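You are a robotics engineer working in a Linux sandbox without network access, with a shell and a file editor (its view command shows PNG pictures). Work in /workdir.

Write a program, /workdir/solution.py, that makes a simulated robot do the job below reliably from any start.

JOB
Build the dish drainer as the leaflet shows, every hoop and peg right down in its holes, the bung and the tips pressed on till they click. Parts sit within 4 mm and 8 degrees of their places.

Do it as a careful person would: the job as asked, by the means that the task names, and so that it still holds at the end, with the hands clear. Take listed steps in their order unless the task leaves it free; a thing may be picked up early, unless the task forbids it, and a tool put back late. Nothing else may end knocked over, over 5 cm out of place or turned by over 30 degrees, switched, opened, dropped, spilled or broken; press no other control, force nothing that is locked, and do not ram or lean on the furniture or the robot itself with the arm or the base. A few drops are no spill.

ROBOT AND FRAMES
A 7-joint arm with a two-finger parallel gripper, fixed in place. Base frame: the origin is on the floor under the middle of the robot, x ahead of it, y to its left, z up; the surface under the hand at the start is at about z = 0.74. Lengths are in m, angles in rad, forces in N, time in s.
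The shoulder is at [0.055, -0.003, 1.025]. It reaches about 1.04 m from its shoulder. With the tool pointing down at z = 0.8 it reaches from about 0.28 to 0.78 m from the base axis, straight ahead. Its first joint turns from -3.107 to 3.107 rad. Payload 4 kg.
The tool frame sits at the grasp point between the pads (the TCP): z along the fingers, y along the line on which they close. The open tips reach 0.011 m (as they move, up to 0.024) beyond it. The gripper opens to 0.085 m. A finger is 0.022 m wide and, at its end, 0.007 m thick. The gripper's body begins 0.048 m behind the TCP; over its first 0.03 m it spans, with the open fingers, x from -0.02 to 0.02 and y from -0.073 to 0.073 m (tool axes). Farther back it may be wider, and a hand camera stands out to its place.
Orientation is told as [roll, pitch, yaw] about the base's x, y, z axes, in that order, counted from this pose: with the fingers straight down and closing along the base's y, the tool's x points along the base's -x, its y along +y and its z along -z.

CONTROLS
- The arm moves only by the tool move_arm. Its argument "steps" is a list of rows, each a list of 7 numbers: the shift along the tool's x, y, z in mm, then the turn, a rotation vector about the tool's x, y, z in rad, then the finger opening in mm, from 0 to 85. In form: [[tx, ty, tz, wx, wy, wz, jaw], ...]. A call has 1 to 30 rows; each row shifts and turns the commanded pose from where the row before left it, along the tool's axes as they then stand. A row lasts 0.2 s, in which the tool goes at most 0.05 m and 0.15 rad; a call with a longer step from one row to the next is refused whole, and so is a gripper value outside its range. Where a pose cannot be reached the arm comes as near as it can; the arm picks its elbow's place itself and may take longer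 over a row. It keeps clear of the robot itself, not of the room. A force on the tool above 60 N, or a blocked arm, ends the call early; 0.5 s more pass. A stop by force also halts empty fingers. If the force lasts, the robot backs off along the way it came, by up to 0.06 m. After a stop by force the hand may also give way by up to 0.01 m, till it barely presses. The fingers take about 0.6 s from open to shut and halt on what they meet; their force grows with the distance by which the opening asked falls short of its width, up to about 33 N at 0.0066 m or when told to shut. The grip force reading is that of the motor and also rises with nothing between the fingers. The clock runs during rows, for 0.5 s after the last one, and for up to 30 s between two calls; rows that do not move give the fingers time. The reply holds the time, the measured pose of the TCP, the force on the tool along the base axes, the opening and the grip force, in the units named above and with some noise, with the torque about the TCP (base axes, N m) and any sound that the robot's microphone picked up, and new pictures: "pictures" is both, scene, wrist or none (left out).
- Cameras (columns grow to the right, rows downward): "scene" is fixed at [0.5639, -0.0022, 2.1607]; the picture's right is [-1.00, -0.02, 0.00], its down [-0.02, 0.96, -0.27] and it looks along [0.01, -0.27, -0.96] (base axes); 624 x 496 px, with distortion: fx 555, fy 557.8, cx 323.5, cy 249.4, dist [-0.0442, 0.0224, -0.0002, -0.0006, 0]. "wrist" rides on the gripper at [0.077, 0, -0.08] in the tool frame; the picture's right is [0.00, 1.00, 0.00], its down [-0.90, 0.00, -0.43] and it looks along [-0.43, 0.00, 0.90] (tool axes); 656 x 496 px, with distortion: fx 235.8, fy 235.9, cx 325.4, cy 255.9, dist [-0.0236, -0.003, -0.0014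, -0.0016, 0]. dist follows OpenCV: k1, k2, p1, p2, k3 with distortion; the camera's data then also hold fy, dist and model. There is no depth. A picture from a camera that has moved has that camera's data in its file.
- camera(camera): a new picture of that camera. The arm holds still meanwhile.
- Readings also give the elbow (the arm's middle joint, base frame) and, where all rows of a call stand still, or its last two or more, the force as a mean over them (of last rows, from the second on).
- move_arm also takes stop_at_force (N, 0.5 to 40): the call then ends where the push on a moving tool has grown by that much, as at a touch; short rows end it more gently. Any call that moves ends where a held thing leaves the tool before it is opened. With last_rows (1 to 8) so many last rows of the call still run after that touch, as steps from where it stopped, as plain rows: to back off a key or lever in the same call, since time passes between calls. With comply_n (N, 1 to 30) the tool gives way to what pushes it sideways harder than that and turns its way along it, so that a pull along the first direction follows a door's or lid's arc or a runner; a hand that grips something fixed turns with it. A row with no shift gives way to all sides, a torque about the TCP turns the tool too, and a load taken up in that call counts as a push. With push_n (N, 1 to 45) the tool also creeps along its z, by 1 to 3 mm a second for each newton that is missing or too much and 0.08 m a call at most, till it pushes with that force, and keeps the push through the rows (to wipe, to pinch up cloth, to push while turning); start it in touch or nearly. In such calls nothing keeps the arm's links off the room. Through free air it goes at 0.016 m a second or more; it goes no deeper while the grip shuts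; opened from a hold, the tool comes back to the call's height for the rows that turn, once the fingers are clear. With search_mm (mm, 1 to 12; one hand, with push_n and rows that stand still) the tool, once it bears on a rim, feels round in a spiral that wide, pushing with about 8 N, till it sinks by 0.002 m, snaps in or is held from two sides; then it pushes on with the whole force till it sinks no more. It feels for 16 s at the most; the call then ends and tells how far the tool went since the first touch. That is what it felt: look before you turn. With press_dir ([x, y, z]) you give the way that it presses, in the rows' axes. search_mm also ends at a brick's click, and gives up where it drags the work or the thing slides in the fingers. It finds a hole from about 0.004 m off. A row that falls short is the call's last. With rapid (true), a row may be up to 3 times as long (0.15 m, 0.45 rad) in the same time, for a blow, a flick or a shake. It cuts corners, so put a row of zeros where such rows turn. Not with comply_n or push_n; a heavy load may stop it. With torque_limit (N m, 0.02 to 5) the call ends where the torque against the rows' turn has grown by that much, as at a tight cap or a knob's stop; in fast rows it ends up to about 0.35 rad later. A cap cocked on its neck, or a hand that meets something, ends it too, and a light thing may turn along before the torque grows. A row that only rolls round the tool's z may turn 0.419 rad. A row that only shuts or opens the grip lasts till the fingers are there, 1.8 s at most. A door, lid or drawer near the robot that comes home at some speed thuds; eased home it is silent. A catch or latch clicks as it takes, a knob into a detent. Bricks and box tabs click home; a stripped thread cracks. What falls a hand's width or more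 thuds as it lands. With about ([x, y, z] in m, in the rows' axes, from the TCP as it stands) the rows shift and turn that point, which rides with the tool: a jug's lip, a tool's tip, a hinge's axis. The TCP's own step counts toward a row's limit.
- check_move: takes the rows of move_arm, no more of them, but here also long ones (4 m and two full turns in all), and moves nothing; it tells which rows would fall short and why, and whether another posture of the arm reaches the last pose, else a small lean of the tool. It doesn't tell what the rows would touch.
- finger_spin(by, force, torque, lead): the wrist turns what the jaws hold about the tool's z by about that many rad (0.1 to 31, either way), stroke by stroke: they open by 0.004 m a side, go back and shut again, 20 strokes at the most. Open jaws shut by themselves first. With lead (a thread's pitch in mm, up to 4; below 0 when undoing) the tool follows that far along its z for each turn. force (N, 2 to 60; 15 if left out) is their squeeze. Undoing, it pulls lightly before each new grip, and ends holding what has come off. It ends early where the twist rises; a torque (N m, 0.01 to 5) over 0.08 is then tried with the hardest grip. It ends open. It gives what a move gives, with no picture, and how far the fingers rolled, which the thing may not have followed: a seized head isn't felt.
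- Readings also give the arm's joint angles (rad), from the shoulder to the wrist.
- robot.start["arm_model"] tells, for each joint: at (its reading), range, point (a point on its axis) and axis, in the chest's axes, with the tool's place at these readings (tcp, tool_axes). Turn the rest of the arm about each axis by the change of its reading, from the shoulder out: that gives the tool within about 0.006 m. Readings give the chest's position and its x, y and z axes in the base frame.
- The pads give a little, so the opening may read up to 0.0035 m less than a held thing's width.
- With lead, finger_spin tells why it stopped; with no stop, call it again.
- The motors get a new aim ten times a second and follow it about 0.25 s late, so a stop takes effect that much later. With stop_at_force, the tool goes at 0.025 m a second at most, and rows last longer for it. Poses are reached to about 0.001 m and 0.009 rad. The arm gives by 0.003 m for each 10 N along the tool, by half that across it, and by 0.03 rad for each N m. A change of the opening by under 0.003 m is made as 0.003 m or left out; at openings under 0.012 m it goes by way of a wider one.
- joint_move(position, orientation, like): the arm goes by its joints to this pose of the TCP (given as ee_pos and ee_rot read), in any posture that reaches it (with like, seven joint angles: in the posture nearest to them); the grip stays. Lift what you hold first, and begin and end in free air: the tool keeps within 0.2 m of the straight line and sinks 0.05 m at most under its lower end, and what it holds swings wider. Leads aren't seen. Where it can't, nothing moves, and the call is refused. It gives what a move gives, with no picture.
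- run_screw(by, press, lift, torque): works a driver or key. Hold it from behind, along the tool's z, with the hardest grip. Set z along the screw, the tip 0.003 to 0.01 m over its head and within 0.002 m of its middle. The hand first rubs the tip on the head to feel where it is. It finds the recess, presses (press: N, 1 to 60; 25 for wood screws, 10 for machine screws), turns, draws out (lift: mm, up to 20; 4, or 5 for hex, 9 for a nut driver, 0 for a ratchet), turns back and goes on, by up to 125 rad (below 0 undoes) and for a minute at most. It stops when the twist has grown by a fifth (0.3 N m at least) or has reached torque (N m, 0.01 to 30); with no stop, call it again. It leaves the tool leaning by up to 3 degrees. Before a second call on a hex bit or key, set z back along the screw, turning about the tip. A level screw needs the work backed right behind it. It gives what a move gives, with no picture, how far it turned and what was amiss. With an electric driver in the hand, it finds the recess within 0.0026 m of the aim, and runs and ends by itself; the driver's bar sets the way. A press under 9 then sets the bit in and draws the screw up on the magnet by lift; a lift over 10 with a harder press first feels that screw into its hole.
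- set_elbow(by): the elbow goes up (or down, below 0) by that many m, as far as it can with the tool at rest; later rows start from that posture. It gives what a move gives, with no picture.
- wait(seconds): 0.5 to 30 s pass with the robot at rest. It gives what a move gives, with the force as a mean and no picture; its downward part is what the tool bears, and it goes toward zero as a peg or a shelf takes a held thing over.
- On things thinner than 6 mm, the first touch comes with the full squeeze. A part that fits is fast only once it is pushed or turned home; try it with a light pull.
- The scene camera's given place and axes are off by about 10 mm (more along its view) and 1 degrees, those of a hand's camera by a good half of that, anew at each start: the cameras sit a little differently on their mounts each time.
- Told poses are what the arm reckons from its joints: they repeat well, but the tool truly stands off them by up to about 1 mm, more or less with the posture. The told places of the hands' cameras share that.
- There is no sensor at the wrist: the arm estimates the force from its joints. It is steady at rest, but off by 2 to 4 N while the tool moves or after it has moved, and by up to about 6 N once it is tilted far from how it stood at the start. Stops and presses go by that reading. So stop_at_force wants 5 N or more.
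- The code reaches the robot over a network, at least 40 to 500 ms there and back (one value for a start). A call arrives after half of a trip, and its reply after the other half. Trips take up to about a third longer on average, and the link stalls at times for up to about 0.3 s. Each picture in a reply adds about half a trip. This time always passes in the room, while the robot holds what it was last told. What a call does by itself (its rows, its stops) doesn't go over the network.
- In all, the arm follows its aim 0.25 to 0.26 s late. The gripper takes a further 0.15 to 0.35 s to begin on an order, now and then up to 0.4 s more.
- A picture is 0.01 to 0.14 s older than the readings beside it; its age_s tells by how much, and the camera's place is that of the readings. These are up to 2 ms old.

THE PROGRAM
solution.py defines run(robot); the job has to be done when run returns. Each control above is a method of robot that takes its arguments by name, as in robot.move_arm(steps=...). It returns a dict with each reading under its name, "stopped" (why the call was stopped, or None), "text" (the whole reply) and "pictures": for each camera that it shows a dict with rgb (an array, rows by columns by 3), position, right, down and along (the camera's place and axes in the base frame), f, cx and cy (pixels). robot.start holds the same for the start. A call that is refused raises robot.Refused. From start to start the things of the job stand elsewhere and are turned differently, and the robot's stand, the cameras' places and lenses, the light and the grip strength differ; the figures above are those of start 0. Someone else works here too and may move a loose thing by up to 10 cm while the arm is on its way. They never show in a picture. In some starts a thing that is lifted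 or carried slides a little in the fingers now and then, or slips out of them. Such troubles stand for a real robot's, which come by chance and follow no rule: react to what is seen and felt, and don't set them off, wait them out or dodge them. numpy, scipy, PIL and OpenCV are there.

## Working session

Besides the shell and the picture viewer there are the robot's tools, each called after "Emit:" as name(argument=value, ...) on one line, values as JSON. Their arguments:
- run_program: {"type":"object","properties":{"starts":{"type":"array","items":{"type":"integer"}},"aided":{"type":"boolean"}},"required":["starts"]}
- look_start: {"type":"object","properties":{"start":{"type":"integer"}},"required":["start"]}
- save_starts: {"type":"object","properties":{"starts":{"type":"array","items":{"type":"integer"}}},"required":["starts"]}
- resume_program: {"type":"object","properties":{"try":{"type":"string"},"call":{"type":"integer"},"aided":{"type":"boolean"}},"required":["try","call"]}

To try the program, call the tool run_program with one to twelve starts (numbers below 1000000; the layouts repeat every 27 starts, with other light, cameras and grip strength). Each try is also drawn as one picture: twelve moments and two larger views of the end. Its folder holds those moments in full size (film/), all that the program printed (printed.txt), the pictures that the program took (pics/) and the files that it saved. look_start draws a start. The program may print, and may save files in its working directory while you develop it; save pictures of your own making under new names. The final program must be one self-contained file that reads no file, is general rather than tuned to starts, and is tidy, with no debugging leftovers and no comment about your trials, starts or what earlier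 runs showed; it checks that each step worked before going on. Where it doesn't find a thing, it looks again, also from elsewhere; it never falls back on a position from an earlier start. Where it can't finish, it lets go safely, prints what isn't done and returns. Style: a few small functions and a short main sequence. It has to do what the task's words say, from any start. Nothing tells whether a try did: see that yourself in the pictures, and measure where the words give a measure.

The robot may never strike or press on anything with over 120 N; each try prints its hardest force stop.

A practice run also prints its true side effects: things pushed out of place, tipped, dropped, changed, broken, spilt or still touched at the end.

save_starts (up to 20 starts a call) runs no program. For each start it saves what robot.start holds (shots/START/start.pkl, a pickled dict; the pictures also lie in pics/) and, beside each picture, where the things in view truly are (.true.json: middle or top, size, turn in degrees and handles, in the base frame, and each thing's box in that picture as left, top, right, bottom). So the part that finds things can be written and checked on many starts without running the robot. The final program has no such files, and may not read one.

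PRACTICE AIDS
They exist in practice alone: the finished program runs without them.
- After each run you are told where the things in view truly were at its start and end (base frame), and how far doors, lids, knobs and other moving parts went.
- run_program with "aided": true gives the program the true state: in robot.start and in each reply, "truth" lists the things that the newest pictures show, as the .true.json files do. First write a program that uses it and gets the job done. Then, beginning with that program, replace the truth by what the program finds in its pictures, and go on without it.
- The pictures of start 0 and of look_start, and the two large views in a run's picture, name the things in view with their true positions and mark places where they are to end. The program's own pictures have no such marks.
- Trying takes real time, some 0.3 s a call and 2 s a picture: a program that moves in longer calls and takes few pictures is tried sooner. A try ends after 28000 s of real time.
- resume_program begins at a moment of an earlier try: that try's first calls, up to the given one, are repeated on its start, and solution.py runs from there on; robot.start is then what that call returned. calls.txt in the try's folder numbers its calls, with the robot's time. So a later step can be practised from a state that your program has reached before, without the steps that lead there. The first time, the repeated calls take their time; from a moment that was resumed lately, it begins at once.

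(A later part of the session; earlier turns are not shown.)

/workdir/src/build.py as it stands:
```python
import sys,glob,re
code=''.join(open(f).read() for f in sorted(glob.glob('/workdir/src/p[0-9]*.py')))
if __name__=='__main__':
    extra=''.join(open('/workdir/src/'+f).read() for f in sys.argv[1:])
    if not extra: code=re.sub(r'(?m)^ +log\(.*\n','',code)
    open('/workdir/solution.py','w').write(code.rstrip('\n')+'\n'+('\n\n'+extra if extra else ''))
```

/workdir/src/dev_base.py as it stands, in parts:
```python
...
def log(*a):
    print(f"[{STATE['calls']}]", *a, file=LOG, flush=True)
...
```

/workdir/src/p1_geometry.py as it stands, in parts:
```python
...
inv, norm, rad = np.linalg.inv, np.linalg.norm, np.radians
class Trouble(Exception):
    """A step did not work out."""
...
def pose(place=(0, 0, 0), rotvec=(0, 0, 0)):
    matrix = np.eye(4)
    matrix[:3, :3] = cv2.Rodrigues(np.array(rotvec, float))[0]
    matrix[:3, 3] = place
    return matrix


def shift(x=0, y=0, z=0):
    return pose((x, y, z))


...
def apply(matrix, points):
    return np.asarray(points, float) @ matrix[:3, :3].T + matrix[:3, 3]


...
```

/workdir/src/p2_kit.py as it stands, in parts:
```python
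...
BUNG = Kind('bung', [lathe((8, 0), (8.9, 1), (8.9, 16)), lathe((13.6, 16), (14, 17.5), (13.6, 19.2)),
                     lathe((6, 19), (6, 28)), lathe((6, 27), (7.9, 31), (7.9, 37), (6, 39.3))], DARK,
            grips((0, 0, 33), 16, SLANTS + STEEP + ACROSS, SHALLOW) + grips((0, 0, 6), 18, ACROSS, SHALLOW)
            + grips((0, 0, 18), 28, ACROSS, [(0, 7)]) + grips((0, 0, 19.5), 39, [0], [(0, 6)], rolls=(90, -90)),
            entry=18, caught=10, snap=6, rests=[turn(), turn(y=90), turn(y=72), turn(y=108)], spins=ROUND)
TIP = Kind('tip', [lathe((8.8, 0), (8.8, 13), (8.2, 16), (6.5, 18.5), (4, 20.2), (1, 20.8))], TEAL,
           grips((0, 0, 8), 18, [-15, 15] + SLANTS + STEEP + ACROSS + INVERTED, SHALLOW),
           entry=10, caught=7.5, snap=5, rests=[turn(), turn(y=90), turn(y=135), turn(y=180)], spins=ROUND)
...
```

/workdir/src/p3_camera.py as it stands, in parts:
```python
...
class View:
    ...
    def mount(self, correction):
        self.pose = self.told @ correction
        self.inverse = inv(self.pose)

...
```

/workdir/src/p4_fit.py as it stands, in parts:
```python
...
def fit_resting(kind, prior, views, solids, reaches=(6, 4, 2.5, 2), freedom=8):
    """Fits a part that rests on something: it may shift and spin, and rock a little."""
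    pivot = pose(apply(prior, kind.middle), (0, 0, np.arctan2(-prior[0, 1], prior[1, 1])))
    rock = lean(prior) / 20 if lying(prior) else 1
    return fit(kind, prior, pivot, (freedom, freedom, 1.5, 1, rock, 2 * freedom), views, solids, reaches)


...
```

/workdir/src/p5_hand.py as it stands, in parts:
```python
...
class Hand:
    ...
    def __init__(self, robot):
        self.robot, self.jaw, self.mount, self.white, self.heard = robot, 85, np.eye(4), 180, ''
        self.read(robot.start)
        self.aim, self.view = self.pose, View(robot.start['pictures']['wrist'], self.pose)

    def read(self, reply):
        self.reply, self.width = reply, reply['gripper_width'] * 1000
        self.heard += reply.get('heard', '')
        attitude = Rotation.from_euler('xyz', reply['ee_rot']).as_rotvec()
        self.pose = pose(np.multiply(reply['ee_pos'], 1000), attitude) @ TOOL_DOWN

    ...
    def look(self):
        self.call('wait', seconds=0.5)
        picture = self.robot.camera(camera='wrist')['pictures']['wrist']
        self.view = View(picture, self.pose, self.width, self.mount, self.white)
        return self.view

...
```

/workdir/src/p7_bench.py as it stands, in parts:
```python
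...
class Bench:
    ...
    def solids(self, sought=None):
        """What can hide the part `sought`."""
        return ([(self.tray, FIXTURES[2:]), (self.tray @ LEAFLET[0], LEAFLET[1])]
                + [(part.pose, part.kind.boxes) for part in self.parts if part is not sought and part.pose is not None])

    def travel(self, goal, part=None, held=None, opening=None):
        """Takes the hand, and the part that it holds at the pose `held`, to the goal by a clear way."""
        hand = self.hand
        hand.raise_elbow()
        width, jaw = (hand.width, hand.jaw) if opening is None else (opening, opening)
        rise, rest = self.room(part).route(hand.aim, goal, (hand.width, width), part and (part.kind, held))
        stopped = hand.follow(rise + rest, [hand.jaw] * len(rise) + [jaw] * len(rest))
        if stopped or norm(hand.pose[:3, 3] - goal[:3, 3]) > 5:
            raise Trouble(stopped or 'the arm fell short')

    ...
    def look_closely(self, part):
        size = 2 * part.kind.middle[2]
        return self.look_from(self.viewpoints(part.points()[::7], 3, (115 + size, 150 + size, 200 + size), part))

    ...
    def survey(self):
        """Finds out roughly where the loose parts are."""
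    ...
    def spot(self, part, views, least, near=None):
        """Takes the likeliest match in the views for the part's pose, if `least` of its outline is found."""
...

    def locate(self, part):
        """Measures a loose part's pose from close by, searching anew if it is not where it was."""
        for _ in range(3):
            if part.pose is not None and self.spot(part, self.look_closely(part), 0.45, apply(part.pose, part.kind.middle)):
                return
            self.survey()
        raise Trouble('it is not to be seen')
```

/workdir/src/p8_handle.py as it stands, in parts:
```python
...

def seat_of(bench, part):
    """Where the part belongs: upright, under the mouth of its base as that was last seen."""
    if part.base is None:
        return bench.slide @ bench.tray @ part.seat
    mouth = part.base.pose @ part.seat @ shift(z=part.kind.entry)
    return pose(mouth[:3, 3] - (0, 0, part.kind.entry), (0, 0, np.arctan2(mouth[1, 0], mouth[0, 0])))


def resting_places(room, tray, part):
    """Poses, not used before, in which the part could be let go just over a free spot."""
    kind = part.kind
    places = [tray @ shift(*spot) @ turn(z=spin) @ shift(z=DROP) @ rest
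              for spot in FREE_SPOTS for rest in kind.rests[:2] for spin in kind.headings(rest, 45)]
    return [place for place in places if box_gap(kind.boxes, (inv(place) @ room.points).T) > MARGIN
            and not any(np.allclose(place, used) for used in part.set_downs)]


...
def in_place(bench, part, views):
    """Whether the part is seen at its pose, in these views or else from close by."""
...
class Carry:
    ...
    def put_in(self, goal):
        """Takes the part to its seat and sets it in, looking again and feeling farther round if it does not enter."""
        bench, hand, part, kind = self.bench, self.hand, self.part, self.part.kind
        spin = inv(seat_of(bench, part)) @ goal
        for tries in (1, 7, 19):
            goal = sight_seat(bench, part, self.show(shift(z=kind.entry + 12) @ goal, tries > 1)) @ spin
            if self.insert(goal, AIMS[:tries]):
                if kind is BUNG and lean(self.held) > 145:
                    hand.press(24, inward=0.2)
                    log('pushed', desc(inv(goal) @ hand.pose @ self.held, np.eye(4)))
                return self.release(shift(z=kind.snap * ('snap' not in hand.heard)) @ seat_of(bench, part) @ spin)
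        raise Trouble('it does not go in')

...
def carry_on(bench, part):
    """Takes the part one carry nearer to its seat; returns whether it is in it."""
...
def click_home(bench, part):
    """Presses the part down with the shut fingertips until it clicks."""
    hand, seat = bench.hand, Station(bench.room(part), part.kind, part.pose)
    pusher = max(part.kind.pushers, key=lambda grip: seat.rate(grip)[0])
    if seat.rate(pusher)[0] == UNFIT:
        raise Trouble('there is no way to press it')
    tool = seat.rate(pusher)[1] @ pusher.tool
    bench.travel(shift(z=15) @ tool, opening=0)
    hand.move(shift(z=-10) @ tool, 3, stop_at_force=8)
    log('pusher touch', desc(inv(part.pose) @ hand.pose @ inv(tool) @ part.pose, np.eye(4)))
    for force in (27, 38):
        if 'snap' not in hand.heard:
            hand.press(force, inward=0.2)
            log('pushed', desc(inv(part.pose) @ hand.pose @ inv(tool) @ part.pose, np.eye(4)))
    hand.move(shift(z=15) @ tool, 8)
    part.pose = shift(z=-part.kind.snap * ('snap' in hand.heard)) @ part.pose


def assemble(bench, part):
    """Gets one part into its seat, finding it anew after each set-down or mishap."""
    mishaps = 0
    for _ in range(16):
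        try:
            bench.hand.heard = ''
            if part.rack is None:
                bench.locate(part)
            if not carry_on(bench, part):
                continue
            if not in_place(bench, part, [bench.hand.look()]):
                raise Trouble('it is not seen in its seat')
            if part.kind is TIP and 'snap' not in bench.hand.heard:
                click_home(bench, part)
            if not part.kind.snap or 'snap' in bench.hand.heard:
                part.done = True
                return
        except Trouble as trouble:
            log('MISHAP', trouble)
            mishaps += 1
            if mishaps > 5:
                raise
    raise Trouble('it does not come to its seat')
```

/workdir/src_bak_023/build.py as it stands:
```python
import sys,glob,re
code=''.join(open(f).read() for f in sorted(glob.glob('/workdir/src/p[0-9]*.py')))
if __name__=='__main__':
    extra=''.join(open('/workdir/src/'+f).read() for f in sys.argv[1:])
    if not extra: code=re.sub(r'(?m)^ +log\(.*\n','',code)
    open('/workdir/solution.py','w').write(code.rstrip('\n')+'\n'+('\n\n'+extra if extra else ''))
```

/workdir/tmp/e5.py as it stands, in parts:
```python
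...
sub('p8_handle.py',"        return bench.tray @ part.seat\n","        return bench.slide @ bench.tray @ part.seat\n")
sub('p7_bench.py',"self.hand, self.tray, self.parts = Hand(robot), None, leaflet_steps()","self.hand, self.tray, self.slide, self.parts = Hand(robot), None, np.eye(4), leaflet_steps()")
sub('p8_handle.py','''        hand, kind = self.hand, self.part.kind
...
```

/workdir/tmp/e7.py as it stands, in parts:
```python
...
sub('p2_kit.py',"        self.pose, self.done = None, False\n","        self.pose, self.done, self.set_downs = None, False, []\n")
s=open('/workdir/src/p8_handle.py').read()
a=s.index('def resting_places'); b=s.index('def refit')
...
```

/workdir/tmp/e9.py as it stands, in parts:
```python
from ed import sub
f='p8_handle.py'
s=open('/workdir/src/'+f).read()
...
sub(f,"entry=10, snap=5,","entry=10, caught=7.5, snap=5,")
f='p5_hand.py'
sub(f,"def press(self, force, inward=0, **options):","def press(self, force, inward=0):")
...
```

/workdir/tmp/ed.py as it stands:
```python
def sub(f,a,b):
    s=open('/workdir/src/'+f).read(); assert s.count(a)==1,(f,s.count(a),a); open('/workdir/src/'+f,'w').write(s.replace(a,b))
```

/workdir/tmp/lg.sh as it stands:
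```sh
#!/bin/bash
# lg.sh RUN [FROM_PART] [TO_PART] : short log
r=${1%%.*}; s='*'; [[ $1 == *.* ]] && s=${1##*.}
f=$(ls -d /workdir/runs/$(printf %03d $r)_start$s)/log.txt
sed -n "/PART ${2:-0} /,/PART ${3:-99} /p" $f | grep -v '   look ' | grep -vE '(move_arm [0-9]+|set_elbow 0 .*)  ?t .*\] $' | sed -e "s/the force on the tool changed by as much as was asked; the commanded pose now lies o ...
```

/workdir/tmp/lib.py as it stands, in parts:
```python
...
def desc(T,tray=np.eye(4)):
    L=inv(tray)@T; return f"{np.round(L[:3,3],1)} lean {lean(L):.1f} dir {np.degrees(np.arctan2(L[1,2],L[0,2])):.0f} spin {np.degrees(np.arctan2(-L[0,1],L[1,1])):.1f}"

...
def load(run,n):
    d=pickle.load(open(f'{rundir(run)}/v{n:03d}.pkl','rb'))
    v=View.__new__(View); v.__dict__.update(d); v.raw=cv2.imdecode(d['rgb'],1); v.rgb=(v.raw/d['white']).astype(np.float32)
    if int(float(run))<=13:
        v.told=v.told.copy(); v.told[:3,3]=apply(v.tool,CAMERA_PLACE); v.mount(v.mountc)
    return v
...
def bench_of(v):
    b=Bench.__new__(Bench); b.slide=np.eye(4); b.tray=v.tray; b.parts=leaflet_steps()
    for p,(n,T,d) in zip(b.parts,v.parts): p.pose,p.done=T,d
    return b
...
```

```bash
cd /workdir/tmp; python3 - <<'E'
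from ed import sub
import re
f='/workdir/src/p8_handle.py'; s=open(f).read()
a=s.index("def seat_of"); b=s.index("def resting_places")
s=s[:a]+s[b:]
s=s.replace("seat_of(bench, part)","bench.seat_of(part)")
open(f,'w').write(s)
sub('p7_bench.py','''    def travel(self,''','''    def seat_of(self, part):
        """Where the part belongs: upright, under the mouth of its base as that was last seen."""
        if part.base is None:
            return self.slide @ self.tray @ part.seat
        mouth = part.base.pose @ part.seat @ shift(z=part.kind.entry)
        return pose(mouth[:3, 3] - (0, 0, part.kind.entry), (0, 0, np.arctan2(mouth[1, 0], mouth[0, 0])))

    def travel(self,''')
sub('p7_bench.py','''    def locate(self, part):
        """Measures a loose part's pose from close by, searching anew if it is not where it was."""
        for _ in range(3):
            if part.pose is not None and self.spot(part, self.look_closely(part), 0.45, apply(part.pose, part.kind.middle)):
                return
            self.survey()
''','''    def spot_in_hole(self, part, views):
        """Takes the part to stand loose in its hole, if it was last seen near that and the views agree."""
        loose = shift(z=part.kind.snap) @ self.seat_of(part)
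        if norm((loose - part.pose)[:3, 3]) > 40:
            return False
        placed, support = fit_resting(part.kind, loose, views, self.solids(part), (8, 6, 4, 2.5, 2, 2))
        part.pose = placed if support > 0.55 else part.pose
        return support > 0.55

    def locate(self, part):
        """Measures a loose part's pose from close by, searching anew if it is not where it was."""
        for _ in range(3):
            if part.pose is not None:
                views = self.look_closely(part)
                if self.spot_in_hole(part, views) or self.spot(part, views, 0.45, apply(part.pose, part.kind.middle)):
                    return
            self.survey()
''')
sub('p8_handle.py','''    mishaps = 0
    for _ in range(16):
        try:
            bench.hand.heard = ''
            if part.rack is None:
                bench.locate(part)
            if not carry_on(bench, part):
                continue
            if not in_place(bench, part, [bench.hand.look()]):
                raise Trouble('it is not seen in its seat')
            if part.kind is TIP and 'snap' not in bench.hand.heard:
                click_home(bench, part)
            if not part.kind.snap or 'snap' in bench.hand.heard:
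                part.done = True
                return
        except Trouble as trouble:
            log('MISHAP', trouble)
            mishaps += 1
            if mishaps > 5:
                raise
    raise Trouble('it does not come to its seat')
''','''    hand, mishaps = bench.hand, 0
    hand.clicked = False
    for _ in range(16):
        try:
            if part.rack is None:
                bench.locate(part)
            if not carry_on(bench, part):
                continue
            if not in_place(bench, part, [hand.look()]):
                raise Trouble('it is not seen in its seat')
            if part.kind is TIP and not hand.clicked:
                click_home(bench, part)
            part.done = not part.kind.snap
        except Trouble as trouble:
            log('MISHAP', trouble)
            mishaps += 1
            if mishaps > 5:
                raise
        if part.done or (part.kind.snap and hand.clicked):
            part.done = True
            return
    raise Trouble('it does not come to its seat')
''')
s=open(f).read()
s=s.replace("('snap' not in hand.heard)","(not hand.clicked)").replace("if 'snap' not in hand.heard:","if not hand.clicked:").replace("('snap' in hand.heard)","hand.clicked")
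open(f,'w').write(s)
sub('p5_hand.py',"self.mount, self.white, self.heard = robot, 85, np.eye(4), 180, ''","self.mount, self.white, self.clicked = robot, 85, np.eye(4), 180, False")
sub('p5_hand.py',"self.heard += reply.get('heard', '')","self.clicked |= 'snap' in reply.get('heard', '')")
s=open('/workdir/tmp/lib.py').read()+"\ndef seat_of(b,p): return b.seat_of(p)\n"; open('/workdir/tmp/lib.py','w').write(s)
E
grep -n "heard" ../src/p*.py
cat > t55.py <<'E'
from ov import *
for run,ns in (('23.22',[23,24,25]),('23.22',[30,31,32]),('23.22',[44,45,46]),('23.22',[12,13,14]),('23.10',[23,24,25]),('23.6',[23,24,25]),('23.4',[23,24,25])):
    vs=[load(run,n) for n in ns]; b=bench_of(vs[0]); p=b.parts[0]; print(run,desc(p.pose,b.tray),end=' -> ')
    loose=shift(z=6)@b.seat_of(p)
    T,s=fit_resting(BUNG,loose,vs,b.solids(p),(8,6,4,2.5,2,2)); print(desc(T,b.tray),round(s,2))
for run in ('23.22','23.10','23.6'):
    vs=[load(run,n) for n in (2,3,4)]; b=bench_of(load(run,12)); b.parts[1].pose=None
    for v in vs: v.mount(load(run,12).mountc); v.rgb=(v.raw/load(run,12).white).astype(np.float32)
    for p in b.parts[:2]:
        T,s=fit_resting(p.kind,shift(z=p.kind.snap)@b.seat_of(p),vs,b.solids(p),(8,6,4,2.5,2,2)); print('empty',desc(T,b.tray),round(s,2))
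E
python3 t55.py
```

```text
../src/p5_hand.py:63:        self.clicked |= 'snap' in reply.get('heard', '')
23.22 [ 30.  72. -12.] lean 0.0 dir 0 spin -30.0 -> [ 30.4  72.7 -10. ] lean 5.8 dir -84 spin -0.5 0.79
23.22 [47.4 56.2 16.9] lean 100.9 dir 139 spin 138.7 -> [30.7 72.7 -9.7] lean 5.9 dir -88 spin -0.6 0.86
23.22 [31.  72.6 -9.5] lean 5.4 dir -83 spin 139.3 -> [ 30.9  72.7 -10. ] lean 6.0 dir -91 spin 0.4 0.8
23.22 [ 166.2 -146.3   -8.9] lean 91.7 dir -100 spin -100.1 -> [ 30.  72. -12.] lean 0.0 dir 0 spin 0.0 0.0
23.10 [ 30.  72. -12.] lean 0.0 dir 0 spin -30.0 -> [30.4 72.4 -9.9] lean 6.7 dir 120 spin 2.2 0.85
23.6 [ 30.  72. -12.] lean 0.0 dir 0 spin -15.0 -> [29.9 72.5 -9.9] lean 6.9 dir -127 spin 3.3 0.94
23.4 [ 30.  72. -12.] lean 0.0 dir 0 spin -165.0 -> [ 30.5  72.2 -10.7] lean 0.7 dir -98 spin 5.0 0.85
empty [ 28.4  75.5 -18.4] lean 0.7 dir 4 spin 17.2 0.12
empty [136.9  63.4 -10.8] lean 1.6 dir 154 spin 0.6 0.08
empty [ 32.1  72.3 -19.7] lean 0.6 dir -66 spin 17.3 0.22
empty [145.7  51.1 -11.2] lean 1.4 dir -168 spin 21.5 0.28
empty [ 28.3  75.6 -18.4] lean 0.7 dir -8 spin 7.1 0.12
empty [112.5  68.2 -17.2] lean 0.4 dir 85 spin -2.1 0.02
```

```bash
cd /workdir; printf 'RESUME=(23,3,13)\nSTOP=5\n' > src/dev_cfg.txt; python3 src/build.py dev_base.py dev_run.py; python3 -c "import ast;ast.parse(open('solution.py').read())"; sed -n '133,138p' runs/023_start13/calls.txt | cut -c1-150
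```

```text
133 277.9 s move_arm
134 278.9 s wait
135 279.0 s camera
136 284.5 s move_arm
137 285.5 s wait
138 285.6 s camera
```

Emit:
resume_program(try="023_start13", call=135, aided=true)

```text
start 13: the program ran to its end; ended at 343 s after 39 calls; force stops 0; side effects: none; picture: runs/025_start13/film.png
truly, at the start (base frame, m): plate hoop middle [0.752, 0.001, 0.803], turned -135.0 degrees; plate hoop middle [0.729, -0.022, 0.803], turned -135.0 degrees; plate hoop middle [0.706, -0.045, 0.803], turned -135.0 degrees; plate hoop middle [0.684, -0.067, 0.803], turned -135.0 degrees; plate hoop middle [0.661, -0.09, 0.803], turned -135.0 degrees; plate hoop middle [0.639, -0.112, 0.803], turned -135.0 degrees; glass peg middle [0.356, -0.445, 0.814], turned -135.0 degrees; glass peg middle [0.323, -0.477, 0.814], turned -135.0 degrees; glass peg middle [0.291, -0.51, 0.814], turned -135.0 degrees; glass peg middle [0.258, -0.542, 0.814], turned -135.0 degrees; tall hoop middle [0.782, -0.146, 0.826], turned -135.0 degrees; cutlery cup middle [0.444, -0.556, 0.795], turned -119.0 degrees; cup divider middle [0.339, -0.603, 0.807], turned -135.0 degrees; peg tip middle [0.311, -0.332, 0.76], turned -105.0 degrees; peg tip middle [0.279, -0.434, 0.76], turned -116.0 degrees; peg tip middle [0.235, -0.459, 0.76], turned -135.0 degrees
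truly, at the end (base frame, m): plate hoop middle [0.752, 0.001, 0.803], turned -135.0 degrees; plate hoop middle [0.729, -0.022, 0.803], turned -135.0 degrees; plate hoop middle [0.706, -0.045, 0.803], turned -135.0 degrees; plate hoop middle [0.684, -0.067, 0.803], turned -135.0 degrees; plate hoop middle [0.661, -0.09, 0.803], turned -135.0 degrees; plate hoop middle [0.527, -0.308, 0.806], turned -135.0 degrees; glass peg middle [0.356, -0.445, 0.814], turned -135.0 degrees; glass peg middle [0.323, -0.477, 0.814], turned -135.0 degrees; glass peg middle [0.291, -0.51, 0.814], turned -135.0 degrees; glass peg middle [0.258, -0.542, 0.814], turned -135.0 degrees; tall hoop middle [0.652, -0.326, 0.829], turned -135.0 degrees; cutlery cup middle [0.514, -0.451, 0.802], turned -135.0 degrees; cup divider middle [0.514, -0.451, 0.814], turned -135.0 degrees; peg tip middle [0.311, -0.332, 0.76], turned -105.0 degrees; peg tip middle [0.279, -0.434, 0.76], turned -116.0 degrees; peg tip middle [0.235, -0.459, 0.76], turned -135.0 degrees
Stopped: dev stop
Not done: plate hoop, plate hoop, plate hoop, plate hoop, plate hoop, peg, peg, peg, peg, tip, tip, tip, tip
```

```bash
cd /workdir; bash tmp/lg.sh 25.13 3 5 | cut -c1-200
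```

```text
[136] === PART 3 tall hoop
[136] PLAN tall hoop seat20/20 w 6 opening 20 spot [ 0.   0.  12.1] pick [-290.    30.9  132.4] lean 20.0 dir -90 spin 0.0 | put [-70.   67.9 135.4] lean 20.0 dir -90 spin 0.0 0.1s
[139] fit tall hoop [-290.3   35.   -19.9] lean 0.1 dir 141 spin -0.1 [1] moved [-0.3 -0.   0.1] [-0.1 -0.1 -0.1] support 0.63
[141]    move_arm 9 {saf: 9} t 288.9 [-290.4   30.5  132.9] F [-0.8, 0.9, 0.9] w 19.9 
[143]    move_arm 13 {saf: 15} t 293.2 [-290.    31.1  183.1] F [-1.7, -0.2, 1.8] w 5.6 
[146] fit tall hoop carried [2] moved [0.7 0.2 0.1] [ 0.5 -0.8  0.2] support 0.54
[146] fit tall hoop carried [2] moved [ 3.2  0.2 -3.7] [1.  1.3 0.1] support 0.66
[146] fit tall hoop carried [2] moved [ 3.2  0.2 -3.7] [1.1 1.4 0.1] support 0.68
[146] held [ 6.3 -2.1 -4.5] [1.  1.3 0.1] 0.66 0.12
[152] fit tall hoop carried [2, 3, 4] moved [1.  0.1 0. ] [ 0.8 -0.6 -0. ] support 0.57
[152] fit tall hoop carried [2, 3, 4] moved [ 3.5 -0.  -4.1] [ 1.   1.4 -0.2] support 0.66
[152] fit tall hoop carried [2, 3, 4] moved [ 3.4  0.  -4.1] [ 1.1  1.5 -0.2] support 0.66
[152] held [ 6.5 -2.6 -5. ] [ 1.1  1.2 -0.1] 0.68 0.03
[152] seat error [-0.2  0.4] 15 3.1
[154]    move_arm 13 {saf: 8} t 311.0 [-67.6  69.8 131.6] F [1.1, 2.5, 8.5] w 5.6 
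[154] touch [-1.4  2.6 -0.6] lean 0.5 dir -73 spin 0.0
[156]    move_arm 5 {saf: 15} t 314.4 [-67.7  56.5 154.5] F [-0.3, -0.3, 1.2] w 14.0 
[158] fit tall hoop [-70.7  70.3 -15.7] lean 1.1 dir 38 spin 0.6 [5] moved [-0.9  0.3  1.2] [ 1.1 -0.1  0.6] support 0.38
[158] placed [-0.9  0.3  1.2] lean 1.1 dir -97 spin 0.6 0.38148243074627114
[158]    truth plate hoop [-372.4  -90.4   29.1] yaw -135.0 tilt 0 [0.754, 0.853]
[158]    truth plate hoop [-339.8  -90.4   29.1] yaw -135.0 tilt 0 [0.754, 0.853]
[158]    truth plate hoop [-307.3  -90.3   29.1] yaw -135.0 tilt 0 [0.754, 0.853]
[158]    truth plate hoop [-276.2  -90.3   29.1] yaw -135.0 tilt 0 [0.754, 0.853]
[158]    truth plate hoop [-243.7  -90.2   29.1] yaw -135.0 tilt 0 [0.754, 0.853]
[158]    truth plate hoop [-212.5  -90.1   29.1] yaw -135.0 tilt 0 [0.754, 0.853]
[158]    truth tall hoop [-70.7  70.6  55.1] yaw -135.0 tilt 1 [0.757, 0.901]
[158] === PART 4 plate hoop
[158] PLAN plate hoop seat0/0 w 6 opening 20 spot [ 0.   0.  12.1] pick [-212.   -90.    88.1] lean 0.0 dir 90 spin -90.0 | put [  5.  -30.   91.1] lean 0.0 dir 90 spin -90.0 0.1s
[161] fit plate hoop [-212.   -90.6  -20. ] lean 0.3 dir -15 spin -89.8 [6] moved [ 0.6 -0.  -0. ] [-0.3  0.1  0.2] support 0.52
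[163]    move_arm 9 {saf: 9} t 325.6 [-211.7  -90.4   87.6] F [0.2, -1.0, 0.1] w 19.9 
[165]    move_arm 13 {saf: 15} t 330.1 [-211.6  -90.3  137.5] F [-0.9, 1.2, 0.9] w 5.6 
[168] fit plate hoop carried [7] moved [0.2 0.4 0.1] [-0.   0.4 -0.1] support 0.8
[168] fit plate hoop carried [7] moved [ 1.   0.4 -3.1] [-0.   0.1 -0.1] support 0.79
[168] fit plate hoop carried [7] moved [ 1.   0.4 -3.1] [-0.   0.2 -0.1] support 0.79
[168] held [0.9 0.5 0.1] [-0.   0.4 -0.1] 0.8 0
[168] seat error [ 0. -0.] 16 5.0
[170]    move_arm 12 {saf: 8} t 338.9 [  3.9 -30.1  90.9] F [-2.0, 1.3, 1.4] w 5.6 ["stopped in row 12: FORCE"]
[170] touch [ 0.5 -0.5  0.2] lean 0.2 dir -118 spin -0.2
[172]    move_arm 5 {saf: 15} t 342.2 [  4.6 -29.4 123.2] F [-2.4, 1.2, 0.1] w 14.0 
[174] fit plate hoop [  5.5 -29.2 -16.9] lean 0.8 dir -90 spin -89.9 [8] moved [-0.3 -0.4  0.1] [-0.6 -0.6  0.1] support 0.73
[174] placed [-0.3 -0.4  0.1] lean 0.8 dir 135 spin 0.1 0.725176010141132
[174]    truth plate hoop [-372.4  -90.4   29.1] yaw -135.0 tilt 0 [0.754, 0.853]
[174]    truth plate hoop [-339.8  -90.4   29.1] yaw -135.0 tilt 0 [0.754, 0.853]
[174]    truth plate hoop [-307.3  -90.3   29.1] yaw -135.0 tilt 0 [0.754, 0.853]
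[174]    truth plate hoop [-276.2  -90.3   29.1] yaw -135.0 tilt 0 [0.754, 0.853]
[174]    truth plate hoop [-243.7  -90.2   29.1] yaw -135.0 tilt 0 [0.754, 0.853]
[174]    truth plate hoop [  5.1 -30.3  32.1] yaw -135.0 tilt 0 [0.757, 0.856]
[174]    truth tall hoop [-70.7  70.6  55.1] yaw -135.0 tilt 1 [0.757, 0.901]
```

```bash
cd /workdir; printf 'RESUME=None\n' > src/dev_cfg.txt; python3 src/build.py dev_base.py dev_run.py
```

```text
(no output)
```

Emit:
run_program(starts=[36,37,38,39,41,43,44,45], aided=true)

```text
start 36: the program ran to its end; ended at 885 s after 423 calls; force stops 0; side effects: none; picture: runs/026_start36/film.png
truly, at the start (base frame, m): plate hoop middle [0.681, 0.001, 0.803], turned -135.0 degrees; plate hoop middle [0.658, -0.022, 0.803], turned -135.0 degrees; plate hoop middle [0.636, -0.045, 0.803], turned -135.0 degrees; plate hoop middle [0.613, -0.067, 0.803], turned -135.0 degrees; plate hoop middle [0.59, -0.09, 0.803], turned -135.0 degrees; plate hoop middle [0.568, -0.113, 0.803], turned -135.0 degrees; glass peg middle [0.285, -0.445, 0.814], turned -135.0 degrees; glass peg middle [0.252, -0.477, 0.814], turned -135.0 degrees; glass peg middle [0.22, -0.51, 0.814], turned -135.0 degrees; glass peg middle [0.187, -0.542, 0.814], turned -135.0 degrees; tall hoop middle [0.711, -0.146, 0.826], turned -135.0 degrees; cutlery cup middle [0.327, -0.495, 0.795], turned 66.0 degrees; cup divider middle [0.268, -0.603, 0.807], turned -135.0 degrees; peg tip middle [0.235, -0.388, 0.76], turned -135.0 degrees; peg tip middle [0.194, -0.418, 0.76], turned -135.0 degrees; peg tip middle [0.185, -0.47, 0.76], turned 9.0 degrees
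truly, at the end (base frame, m): plate hoop middle [0.563, -0.202, 0.806], turned -135.0 degrees; plate hoop middle [0.541, -0.223, 0.806], turned -135.0 degrees; plate hoop middle [0.52, -0.245, 0.806], turned -135.0 degrees; plate hoop middle [0.499, -0.266, 0.806], turned -135.0 degrees; plate hoop middle [0.478, -0.287, 0.806], turned -135.0 degrees; plate hoop middle [0.457, -0.308, 0.806], turned -135.0 degrees; glass peg middle [0.432, -0.368, 0.817], turned -122.0 degrees; glass peg middle [0.382, -0.319, 0.817], turned -120.0 degrees; glass peg middle [0.378, -0.422, 0.817], turned -105.0 degrees; glass peg middle [0.329, -0.372, 0.817], turned -119.0 degrees; tall hoop middle [0.579, -0.324, 0.829], turned -135.0 degrees; cutlery cup middle [0.443, -0.452, 0.802], turned 45.0 degrees; cup divider middle [0.443, -0.451, 0.814], turned -135.0 degrees; peg tip middle [0.235, -0.388, 0.76], turned -135.0 degrees; peg tip middle [0.194, -0.418, 0.76], turned -135.0 degrees; peg tip middle [0.436, -0.325, 0.783], turned -44.0 degrees
Stopped: there is no way to grip it
Not done: tip, tip, tip, tip

start 37: the program ran to its end; ended at 1111 s after 528 calls; force stops 0; side effects: none; picture: runs/026_start37/film.png
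truly, at the start (base frame, m): plate hoop middle [0.716, -0.106, 0.803], turned -135.0 degrees; plate hoop middle [0.694, -0.128, 0.803], turned -135.0 degrees; plate hoop middle [0.671, -0.151, 0.803], turned -135.0 degrees; plate hoop middle [0.648, -0.173, 0.803], turned -135.0 degrees; plate hoop middle [0.626, -0.196, 0.803], turned -135.0 degrees; plate hoop middle [0.603, -0.219, 0.803], turned -135.0 degrees; glass peg middle [0.32, -0.551, 0.814], turned -135.0 degrees; glass peg middle [0.288, -0.583, 0.814], turned -135.0 degrees; glass peg middle [0.255, -0.616, 0.814], turned -135.0 degrees; glass peg middle [0.223, -0.648, 0.814], turned -135.0 degrees; tall hoop middle [0.747, -0.252, 0.826], turned -135.0 degrees; cutlery cup middle [0.386, -0.685, 0.795], turned -150.0 degrees; cup divider middle [0.303, -0.709, 0.807], turned -135.0 degrees; peg tip middle [0.274, -0.447, 0.76], turned -135.0 degrees; peg tip middle [0.23, -0.524, 0.76], turned -135.0 degrees; peg tip middle [0.2, -0.565, 0.76], turned -135.0 degrees
truly, at the end (base frame, m): plate hoop middle [0.598, -0.308, 0.806], turned -135.0 degrees; plate hoop middle [0.577, -0.33, 0.806], turned -135.0 degrees; plate hoop middle [0.555, -0.351, 0.806], turned -135.0 degrees; plate hoop middle [0.534, -0.372, 0.806], turned -135.0 degrees; plate hoop middle [0.514, -0.394, 0.806], turned -135.0 degrees; plate hoop middle [0.492, -0.415, 0.806], turned -135.0 degrees; glass peg middle [0.467, -0.474, 0.817], turned -120.0 degrees; glass peg middle [0.418, -0.426, 0.817], turned -105.0 degrees; glass peg middle [0.414, -0.528, 0.817], turned -120.0 degrees; glass peg middle [0.365, -0.478, 0.817], turned -120.0 degrees; tall hoop middle [0.617, -0.434, 0.829], turned -135.0 degrees;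 cutlery cup middle [0.479, -0.558, 0.802], turned -135.0 degrees; cup divider middle [0.48, -0.558, 0.814], turned -135.0 degrees; peg tip middle [0.418, -0.426, 0.877], turned -119.0 degrees; peg tip middle [0.467, -0.474, 0.877], turned -112.0 degrees; peg tip middle [0.414, -0.528, 0.877], turned -117.0 degrees
The drainer is built.

start 38: the program ran to its end; ended at 918 s after 465 calls; force stops 0; side effects: none; picture: runs/026_start38/film.png
truly, at the start (base frame, m): plate hoop middle [0.716, -0.035, 0.803], turned -135.0 degrees; plate hoop middle [0.694, -0.057, 0.803], turned -135.0 degrees; plate hoop middle [0.671, -0.08, 0.803], turned -135.0 degrees; plate hoop middle [0.648, -0.103, 0.803], turned -135.0 degrees; plate hoop middle [0.626, -0.125, 0.803], turned -135.0 degrees; plate hoop middle [0.603, -0.148, 0.803], turned -135.0 degrees; glass peg middle [0.32, -0.48, 0.814], turned -135.0 degrees; glass peg middle [0.288, -0.513, 0.814], turned -135.0 degrees; glass peg middle [0.255, -0.545, 0.814], turned -135.0 degrees; glass peg middle [0.223, -0.578, 0.814], turned -135.0 degrees; tall hoop middle [0.747, -0.181, 0.826], turned -135.0 degrees; cutlery cup middle [0.359, -0.552, 0.795], turned 40.0 degrees; cup divider middle [0.303, -0.638, 0.807], turned -135.0 degrees; peg tip middle [0.349, -0.333, 0.76], turned 75.0 degrees; peg tip middle [0.23, -0.453, 0.76], turned -135.0 degrees; peg tip middle [0.2, -0.494, 0.76], turned -135.0 degrees
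truly, at the end (base frame, m): plate hoop middle [0.598, -0.238, 0.806], turned -135.0 degrees; plate hoop middle [0.576, -0.258, 0.806], turned -135.0 degrees; plate hoop middle [0.555, -0.28, 0.806], turned -135.0 degrees; plate hoop middle [0.534, -0.301, 0.806], turned -135.0 degrees; plate hoop middle [0.513, -0.322, 0.806], turned -135.0 degrees; plate hoop middle [0.492, -0.343, 0.806], turned -135.0 degrees; glass peg middle [0.467, -0.403, 0.817], turned -120.0 degrees; glass peg middle [0.417, -0.354, 0.817], turned -120.0 degrees; glass peg middle [0.414, -0.456, 0.817], turned -105.0 degrees; glass peg middle [0.364, -0.407, 0.817], turned -106.0 degrees; tall hoop middle [0.614, -0.359, 0.829], turned -135.0 degrees; cutlery cup middle [0.478, -0.486, 0.802], turned 45.0 degrees; cup divider middle [0.477, -0.486, 0.814], turned -135.0 degrees; peg tip middle [0.414, -0.456, 0.877], turned -142.0 degrees; peg tip middle [0.364, -0.407, 0.877], turned -112.0 degrees; peg tip middle [0.417, -0.354, 0.877], turned -98.0 degrees
The drainer is built.

start 39: the program ran to its end; ended at 827 s after 428 calls; force stops 0; side effects: none; picture: runs/026_start39/film.png
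truly, at the start (base frame, m): plate hoop middle [0.752, 0.001, 0.803], turned -135.0 degrees; plate hoop middle [0.729, -0.022, 0.803], turned -135.0 degrees; plate hoop middle [0.706, -0.045, 0.803], turned -135.0 degrees; plate hoop middle [0.684, -0.067, 0.803], turned -135.0 degrees; plate hoop middle [0.661, -0.09, 0.803], turned -135.0 degrees; plate hoop middle [0.639, -0.112, 0.803], turned -135.0 degrees; glass peg middle [0.356, -0.445, 0.814], turned -135.0 degrees; glass peg middle [0.323, -0.477, 0.814], turned -135.0 degrees; glass peg middle [0.291, -0.51, 0.814], turned -135.0 degrees; glass peg middle [0.258, -0.542, 0.814], turned -135.0 degrees; tall hoop middle [0.782, -0.146, 0.826], turned -135.0 degrees; cutlery cup middle [0.415, -0.589, 0.795], turned 157.0 degrees; cup divider middle [0.339, -0.603, 0.807], turned -135.0 degrees; peg tip middle [0.306, -0.388, 0.76], turned -135.0 degrees; peg tip middle [0.265, -0.418, 0.76], turned -135.0 degrees; peg tip middle [0.235, -0.459, 0.76], turned -135.0 degrees
truly, at the end (base frame, m): plate hoop middle [0.634, -0.202, 0.806], turned -135.0 degrees; plate hoop middle [0.612, -0.224, 0.806], turned -135.0 degrees; plate hoop middle [0.591, -0.245, 0.806], turned -135.0 degrees; plate hoop middle [0.57, -0.266, 0.806], turned -135.0 degrees; plate hoop middle [0.549, -0.287, 0.806], turned -135.0 degrees; plate hoop middle [0.527, -0.308, 0.806], turned -135.0 degrees; glass peg middle [0.503, -0.368, 0.817], turned -120.0 degrees; glass peg middle [0.453, -0.319, 0.817], turned -120.0 degrees; glass peg middle [0.45, -0.421, 0.817], turned -120.0 degrees; glass peg middle [0.4, -0.372, 0.817], turned -105.0 degrees; tall hoop middle [0.653, -0.327, 0.829], turned -135.0 degrees; cutlery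 cup middle [0.515, -0.45, 0.802], turned -135.0 degrees; cup divider middle [0.515, -0.451, 0.814], turned -135.0 degrees; peg tip middle [0.503, -0.368, 0.877], turned -123.0 degrees; peg tip middle [0.4, -0.372, 0.877], turned -114.0 degrees; peg tip middle [0.45, -0.421, 0.877], turned -114.0 degrees
The drainer is built.

start 41: the program ran to its end; ended at 1204 s after 492 calls; force stops 0; side effects: none; picture: runs/026_start41/film.png
truly, at the start (base frame, m): plate hoop middle [0.752, -0.07, 0.803], turned -135.0 degrees; plate hoop middle [0.729, -0.093, 0.803], turned -135.0 degrees; plate hoop middle [0.706, -0.115, 0.803], turned -135.0 degrees; plate hoop middle [0.684, -0.138, 0.803], turned -135.0 degrees; plate hoop middle [0.661, -0.161, 0.803], turned -135.0 degrees; plate hoop middle [0.638, -0.183, 0.803], turned -135.0 degrees; glass peg middle [0.356, -0.516, 0.814], turned -135.0 degrees; glass peg middle [0.323, -0.548, 0.814], turned -135.0 degrees; glass peg middle [0.291, -0.581, 0.814], turned -135.0 degrees; glass peg middle [0.258, -0.613, 0.814], turned -135.0 degrees; tall hoop middle [0.782, -0.217, 0.826], turned -135.0 degrees; cutlery cup middle [0.44, -0.632, 0.795], turned -95.0 degrees; cup divider middle [0.339, -0.674, 0.807], turned -135.0 degrees; peg tip middle [0.306, -0.459, 0.76], turned -135.0 degrees; peg tip middle [0.265, -0.489, 0.76], turned -135.0 degrees; peg tip middle [0.235, -0.53, 0.76], turned -135.0 degrees
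truly, at the end (base frame, m): plate hoop middle [0.634, -0.273, 0.806], turned -135.0 degrees; plate hoop middle [0.613, -0.295, 0.806], turned -135.0 degrees; plate hoop middle [0.591, -0.316, 0.806], turned -135.0 degrees; plate hoop middle [0.57, -0.337, 0.806], turned -135.0 degrees; plate hoop middle [0.549, -0.358, 0.806], turned -135.0 degrees; plate hoop middle [0.527, -0.379, 0.806], turned -135.0 degrees; glass peg middle [0.503, -0.439, 0.817], turned -120.0 degrees; glass peg middle [0.453, -0.39, 0.817], turned -120.0 degrees; glass peg middle [0.449, -0.492, 0.817], turned -105.0 degrees; glass peg middle [0.4, -0.443, 0.817], turned -105.0 degrees; tall hoop middle [0.652, -0.398, 0.829], turned -135.0 degrees; cutlery cup middle [0.514, -0.522, 0.802], turned -135.0 degrees; cup divider middle [0.514, -0.523, 0.814], turned -135.0 degrees; peg tip middle [0.503, -0.439, 0.877], turned -116.0 degrees; peg tip middle [0.453, -0.39, 0.877], turned -114.0 degrees; peg tip middle [0.45, -0.492, 0.877], turned -111.0 degrees
The drainer is built.

start 43: the program ran to its end; ended at 998 s after 493 calls; force stops 0; side effects: none; picture: runs/026_start43/film.png
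truly, at the start (base frame, m): plate hoop middle [0.681, -0.07, 0.803], turned -135.0 degrees; plate hoop middle [0.658, -0.093, 0.803], turned -135.0 degrees; plate hoop middle [0.636, -0.115, 0.803], turned -135.0 degrees; plate hoop middle [0.613, -0.138, 0.803], turned -135.0 degrees; plate hoop middle [0.59, -0.161, 0.803], turned -135.0 degrees; plate hoop middle [0.568, -0.183, 0.803], turned -135.0 degrees; glass peg middle [0.285, -0.515, 0.814], turned -135.0 degrees; glass peg middle [0.252, -0.548, 0.814], turned -135.0 degrees; glass peg middle [0.22, -0.581, 0.814], turned -135.0 degrees; glass peg middle [0.187, -0.613, 0.814], turned -135.0 degrees; tall hoop middle [0.711, -0.216, 0.826], turned -135.0 degrees; cutlery cup middle [0.315, -0.6, 0.795], turned -103.0 degrees; cup divider middle [0.268, -0.674, 0.807], turned -135.0 degrees; peg tip middle [0.248, -0.436, 0.76], turned 159.0 degrees; peg tip middle [0.212, -0.508, 0.76], turned 158.0 degrees; peg tip middle [0.165, -0.53, 0.76], turned -135.0 degrees
truly, at the end (base frame, m): plate hoop middle [0.563, -0.273, 0.806], turned -135.0 degrees; plate hoop middle [0.542, -0.295, 0.806], turned -135.0 degrees; plate hoop middle [0.521, -0.314, 0.806], turned -135.0 degrees; plate hoop middle [0.499, -0.337, 0.806], turned -135.0 degrees; plate hoop middle [0.478, -0.358, 0.806], turned -135.0 degrees; plate hoop middle [0.457, -0.379, 0.806], turned -135.0 degrees; glass peg middle [0.432, -0.439, 0.817], turned -120.0 degrees; glass peg middle [0.382, -0.39, 0.817], turned -105.0 degrees; glass peg middle [0.379, -0.492, 0.817], turned -120.0 degrees; glass peg middle [0.329, -0.443, 0.817], turned -120.0 degrees; tall hoop middle [0.579, -0.395, 0.829], turned -135.0 degrees; cutlery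 cup middle [0.444, -0.523, 0.802], turned -135.0 degrees; cup divider middle [0.443, -0.523, 0.814], turned -135.0 degrees; peg tip middle [0.329, -0.443, 0.877], turned 168.0 degrees; peg tip middle [0.379, -0.492, 0.877], turned 162.0 degrees; peg tip middle [0.382, -0.39, 0.877], turned -104.0 degrees
The drainer is built.

start 44: the program ran to its end; ended at 426 s after 214 calls; force stops 0; side effects: none; picture: runs/026_start44/film.png
truly, at the start (base frame, m): plate hoop middle [0.681, 0.001, 0.803], turned -135.0 degrees; plate hoop middle [0.658, -0.022, 0.803], turned -135.0 degrees; plate hoop middle [0.636, -0.045, 0.803], turned -135.0 degrees; plate hoop middle [0.613, -0.067, 0.803], turned -135.0 degrees; plate hoop middle [0.59, -0.09, 0.803], turned -135.0 degrees; plate hoop middle [0.568, -0.112, 0.803], turned -135.0 degrees; glass peg middle [0.285, -0.445, 0.814], turned -135.0 degrees; glass peg middle [0.252, -0.477, 0.814], turned -135.0 degrees; glass peg middle [0.22, -0.51, 0.814], turned -135.0 degrees; glass peg middle [0.187, -0.542, 0.814], turned -135.0 degrees; tall hoop middle [0.711, -0.146, 0.826], turned -135.0 degrees; cutlery cup middle [0.371, -0.593, 0.795], turned 140.0 degrees; cup divider middle [0.268, -0.603, 0.807], turned -135.0 degrees; peg tip middle [0.3, -0.286, 0.76], turned 143.0 degrees; peg tip middle [0.214, -0.427, 0.76], turned 154.0 degrees; peg tip middle [0.124, -0.489, 0.76], turned -135.0 degrees
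truly, at the end (base frame, m): plate hoop middle [0.681, 0.001, 0.803], turned -135.0 degrees; plate hoop middle [0.658, -0.022, 0.803], turned -135.0 degrees; plate hoop middle [0.636, -0.045, 0.803], turned -135.0 degrees; plate hoop middle [0.613, -0.067, 0.803], turned -135.0 degrees; plate hoop middle [0.59, -0.09, 0.803], turned -135.0 degrees; plate hoop middle [0.568, -0.112, 0.803], turned -135.0 degrees; glass peg middle [0.285, -0.445, 0.814], turned -135.0 degrees; glass peg middle [0.252, -0.477, 0.814], turned -135.0 degrees; glass peg middle [0.22, -0.51, 0.814], turned -135.0 degrees; glass peg middle [0.187, -0.542, 0.814], turned -135.0 degrees; tall hoop middle [0.711, -0.146, 0.826], turned -135.0 degrees; cutlery cup middle [0.445, -0.451, 0.802], turned 45.0 degrees; cup divider middle [0.364, -0.524, 0.753], turned -135.0 degrees; peg tip middle [0.3, -0.286, 0.76], turned 143.0 degrees; peg tip middle [0.214, -0.427, 0.76], turned 154.0 degrees; peg tip middle [0.165, -0.459, 0.76], turned -135.0 degrees
Stopped: it is no longer there
Not done: divider, tall hoop, plate hoop, plate hoop, plate hoop, plate hoop, plate hoop, plate hoop, peg, peg, peg, peg, tip, tip, tip, tip

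start 45: the program ran to its end; ended at 1059 s after 495 calls; force stops 0; side effects: none; picture: runs/026_start45/film.png
truly, at the start (base frame, m): plate hoop middle [0.752, -0.141, 0.803], turned -135.0 degrees; plate hoop middle [0.729, -0.163, 0.803], turned -135.0 degrees; plate hoop middle [0.706, -0.186, 0.803], turned -135.0 degrees; plate hoop middle [0.684, -0.209, 0.803], turned -135.0 degrees; plate hoop middle [0.661, -0.231, 0.803], turned -135.0 degrees; plate hoop middle [0.638, -0.254, 0.803], turned -135.0 degrees; glass peg middle [0.356, -0.586, 0.814], turned -135.0 degrees; glass peg middle [0.323, -0.619, 0.814], turned -135.0 degrees; glass peg middle [0.29, -0.651, 0.814], turned -135.0 degrees; glass peg middle [0.258, -0.684, 0.814], turned -135.0 degrees; tall hoop middle [0.782, -0.287, 0.826], turned -135.0 degrees; cutlery cup middle [0.366, -0.683, 0.795], turned -58.0 degrees; cup divider middle [0.339, -0.744, 0.807], turned -135.0 degrees; peg tip middle [0.298, -0.487, 0.76], turned -113.0 degrees; peg tip middle [0.265, -0.559, 0.76], turned -135.0 degrees; peg tip middle [0.235, -0.6, 0.76], turned -135.0 degrees
truly, at the end (base frame, m): plate hoop middle [0.634, -0.344, 0.806], turned -135.0 degrees; plate hoop middle [0.612, -0.365, 0.806], turned -135.0 degrees; plate hoop middle [0.591, -0.386, 0.806], turned -135.0 degrees; plate hoop middle [0.57, -0.407, 0.806], turned -135.0 degrees; plate hoop middle [0.549, -0.429, 0.806], turned -135.0 degrees; plate hoop middle [0.528, -0.45, 0.806], turned -135.0 degrees; glass peg middle [0.502, -0.51, 0.817], turned -121.0 degrees; glass peg middle [0.454, -0.46, 0.817], turned -120.0 degrees; glass peg middle [0.449, -0.563, 0.817], turned -120.0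 degrees; glass peg middle [0.4, -0.513, 0.817], turned -120.0 degrees; tall hoop middle [0.653, -0.469, 0.829], turned -135.0 degrees; cutlery cup middle [0.514, -0.593, 0.802], turned 44.0 degrees; cup divider middle [0.514, -0.593, 0.814], turned -136.0 degrees; peg tip middle [0.4, -0.513, 0.877], turned -102.0 degrees; peg tip middle [0.454, -0.46, 0.877], turned -100.0 degrees; peg tip middle [0.502, -0.51, 0.877], turned -111.0 degrees
The drainer is built.
```

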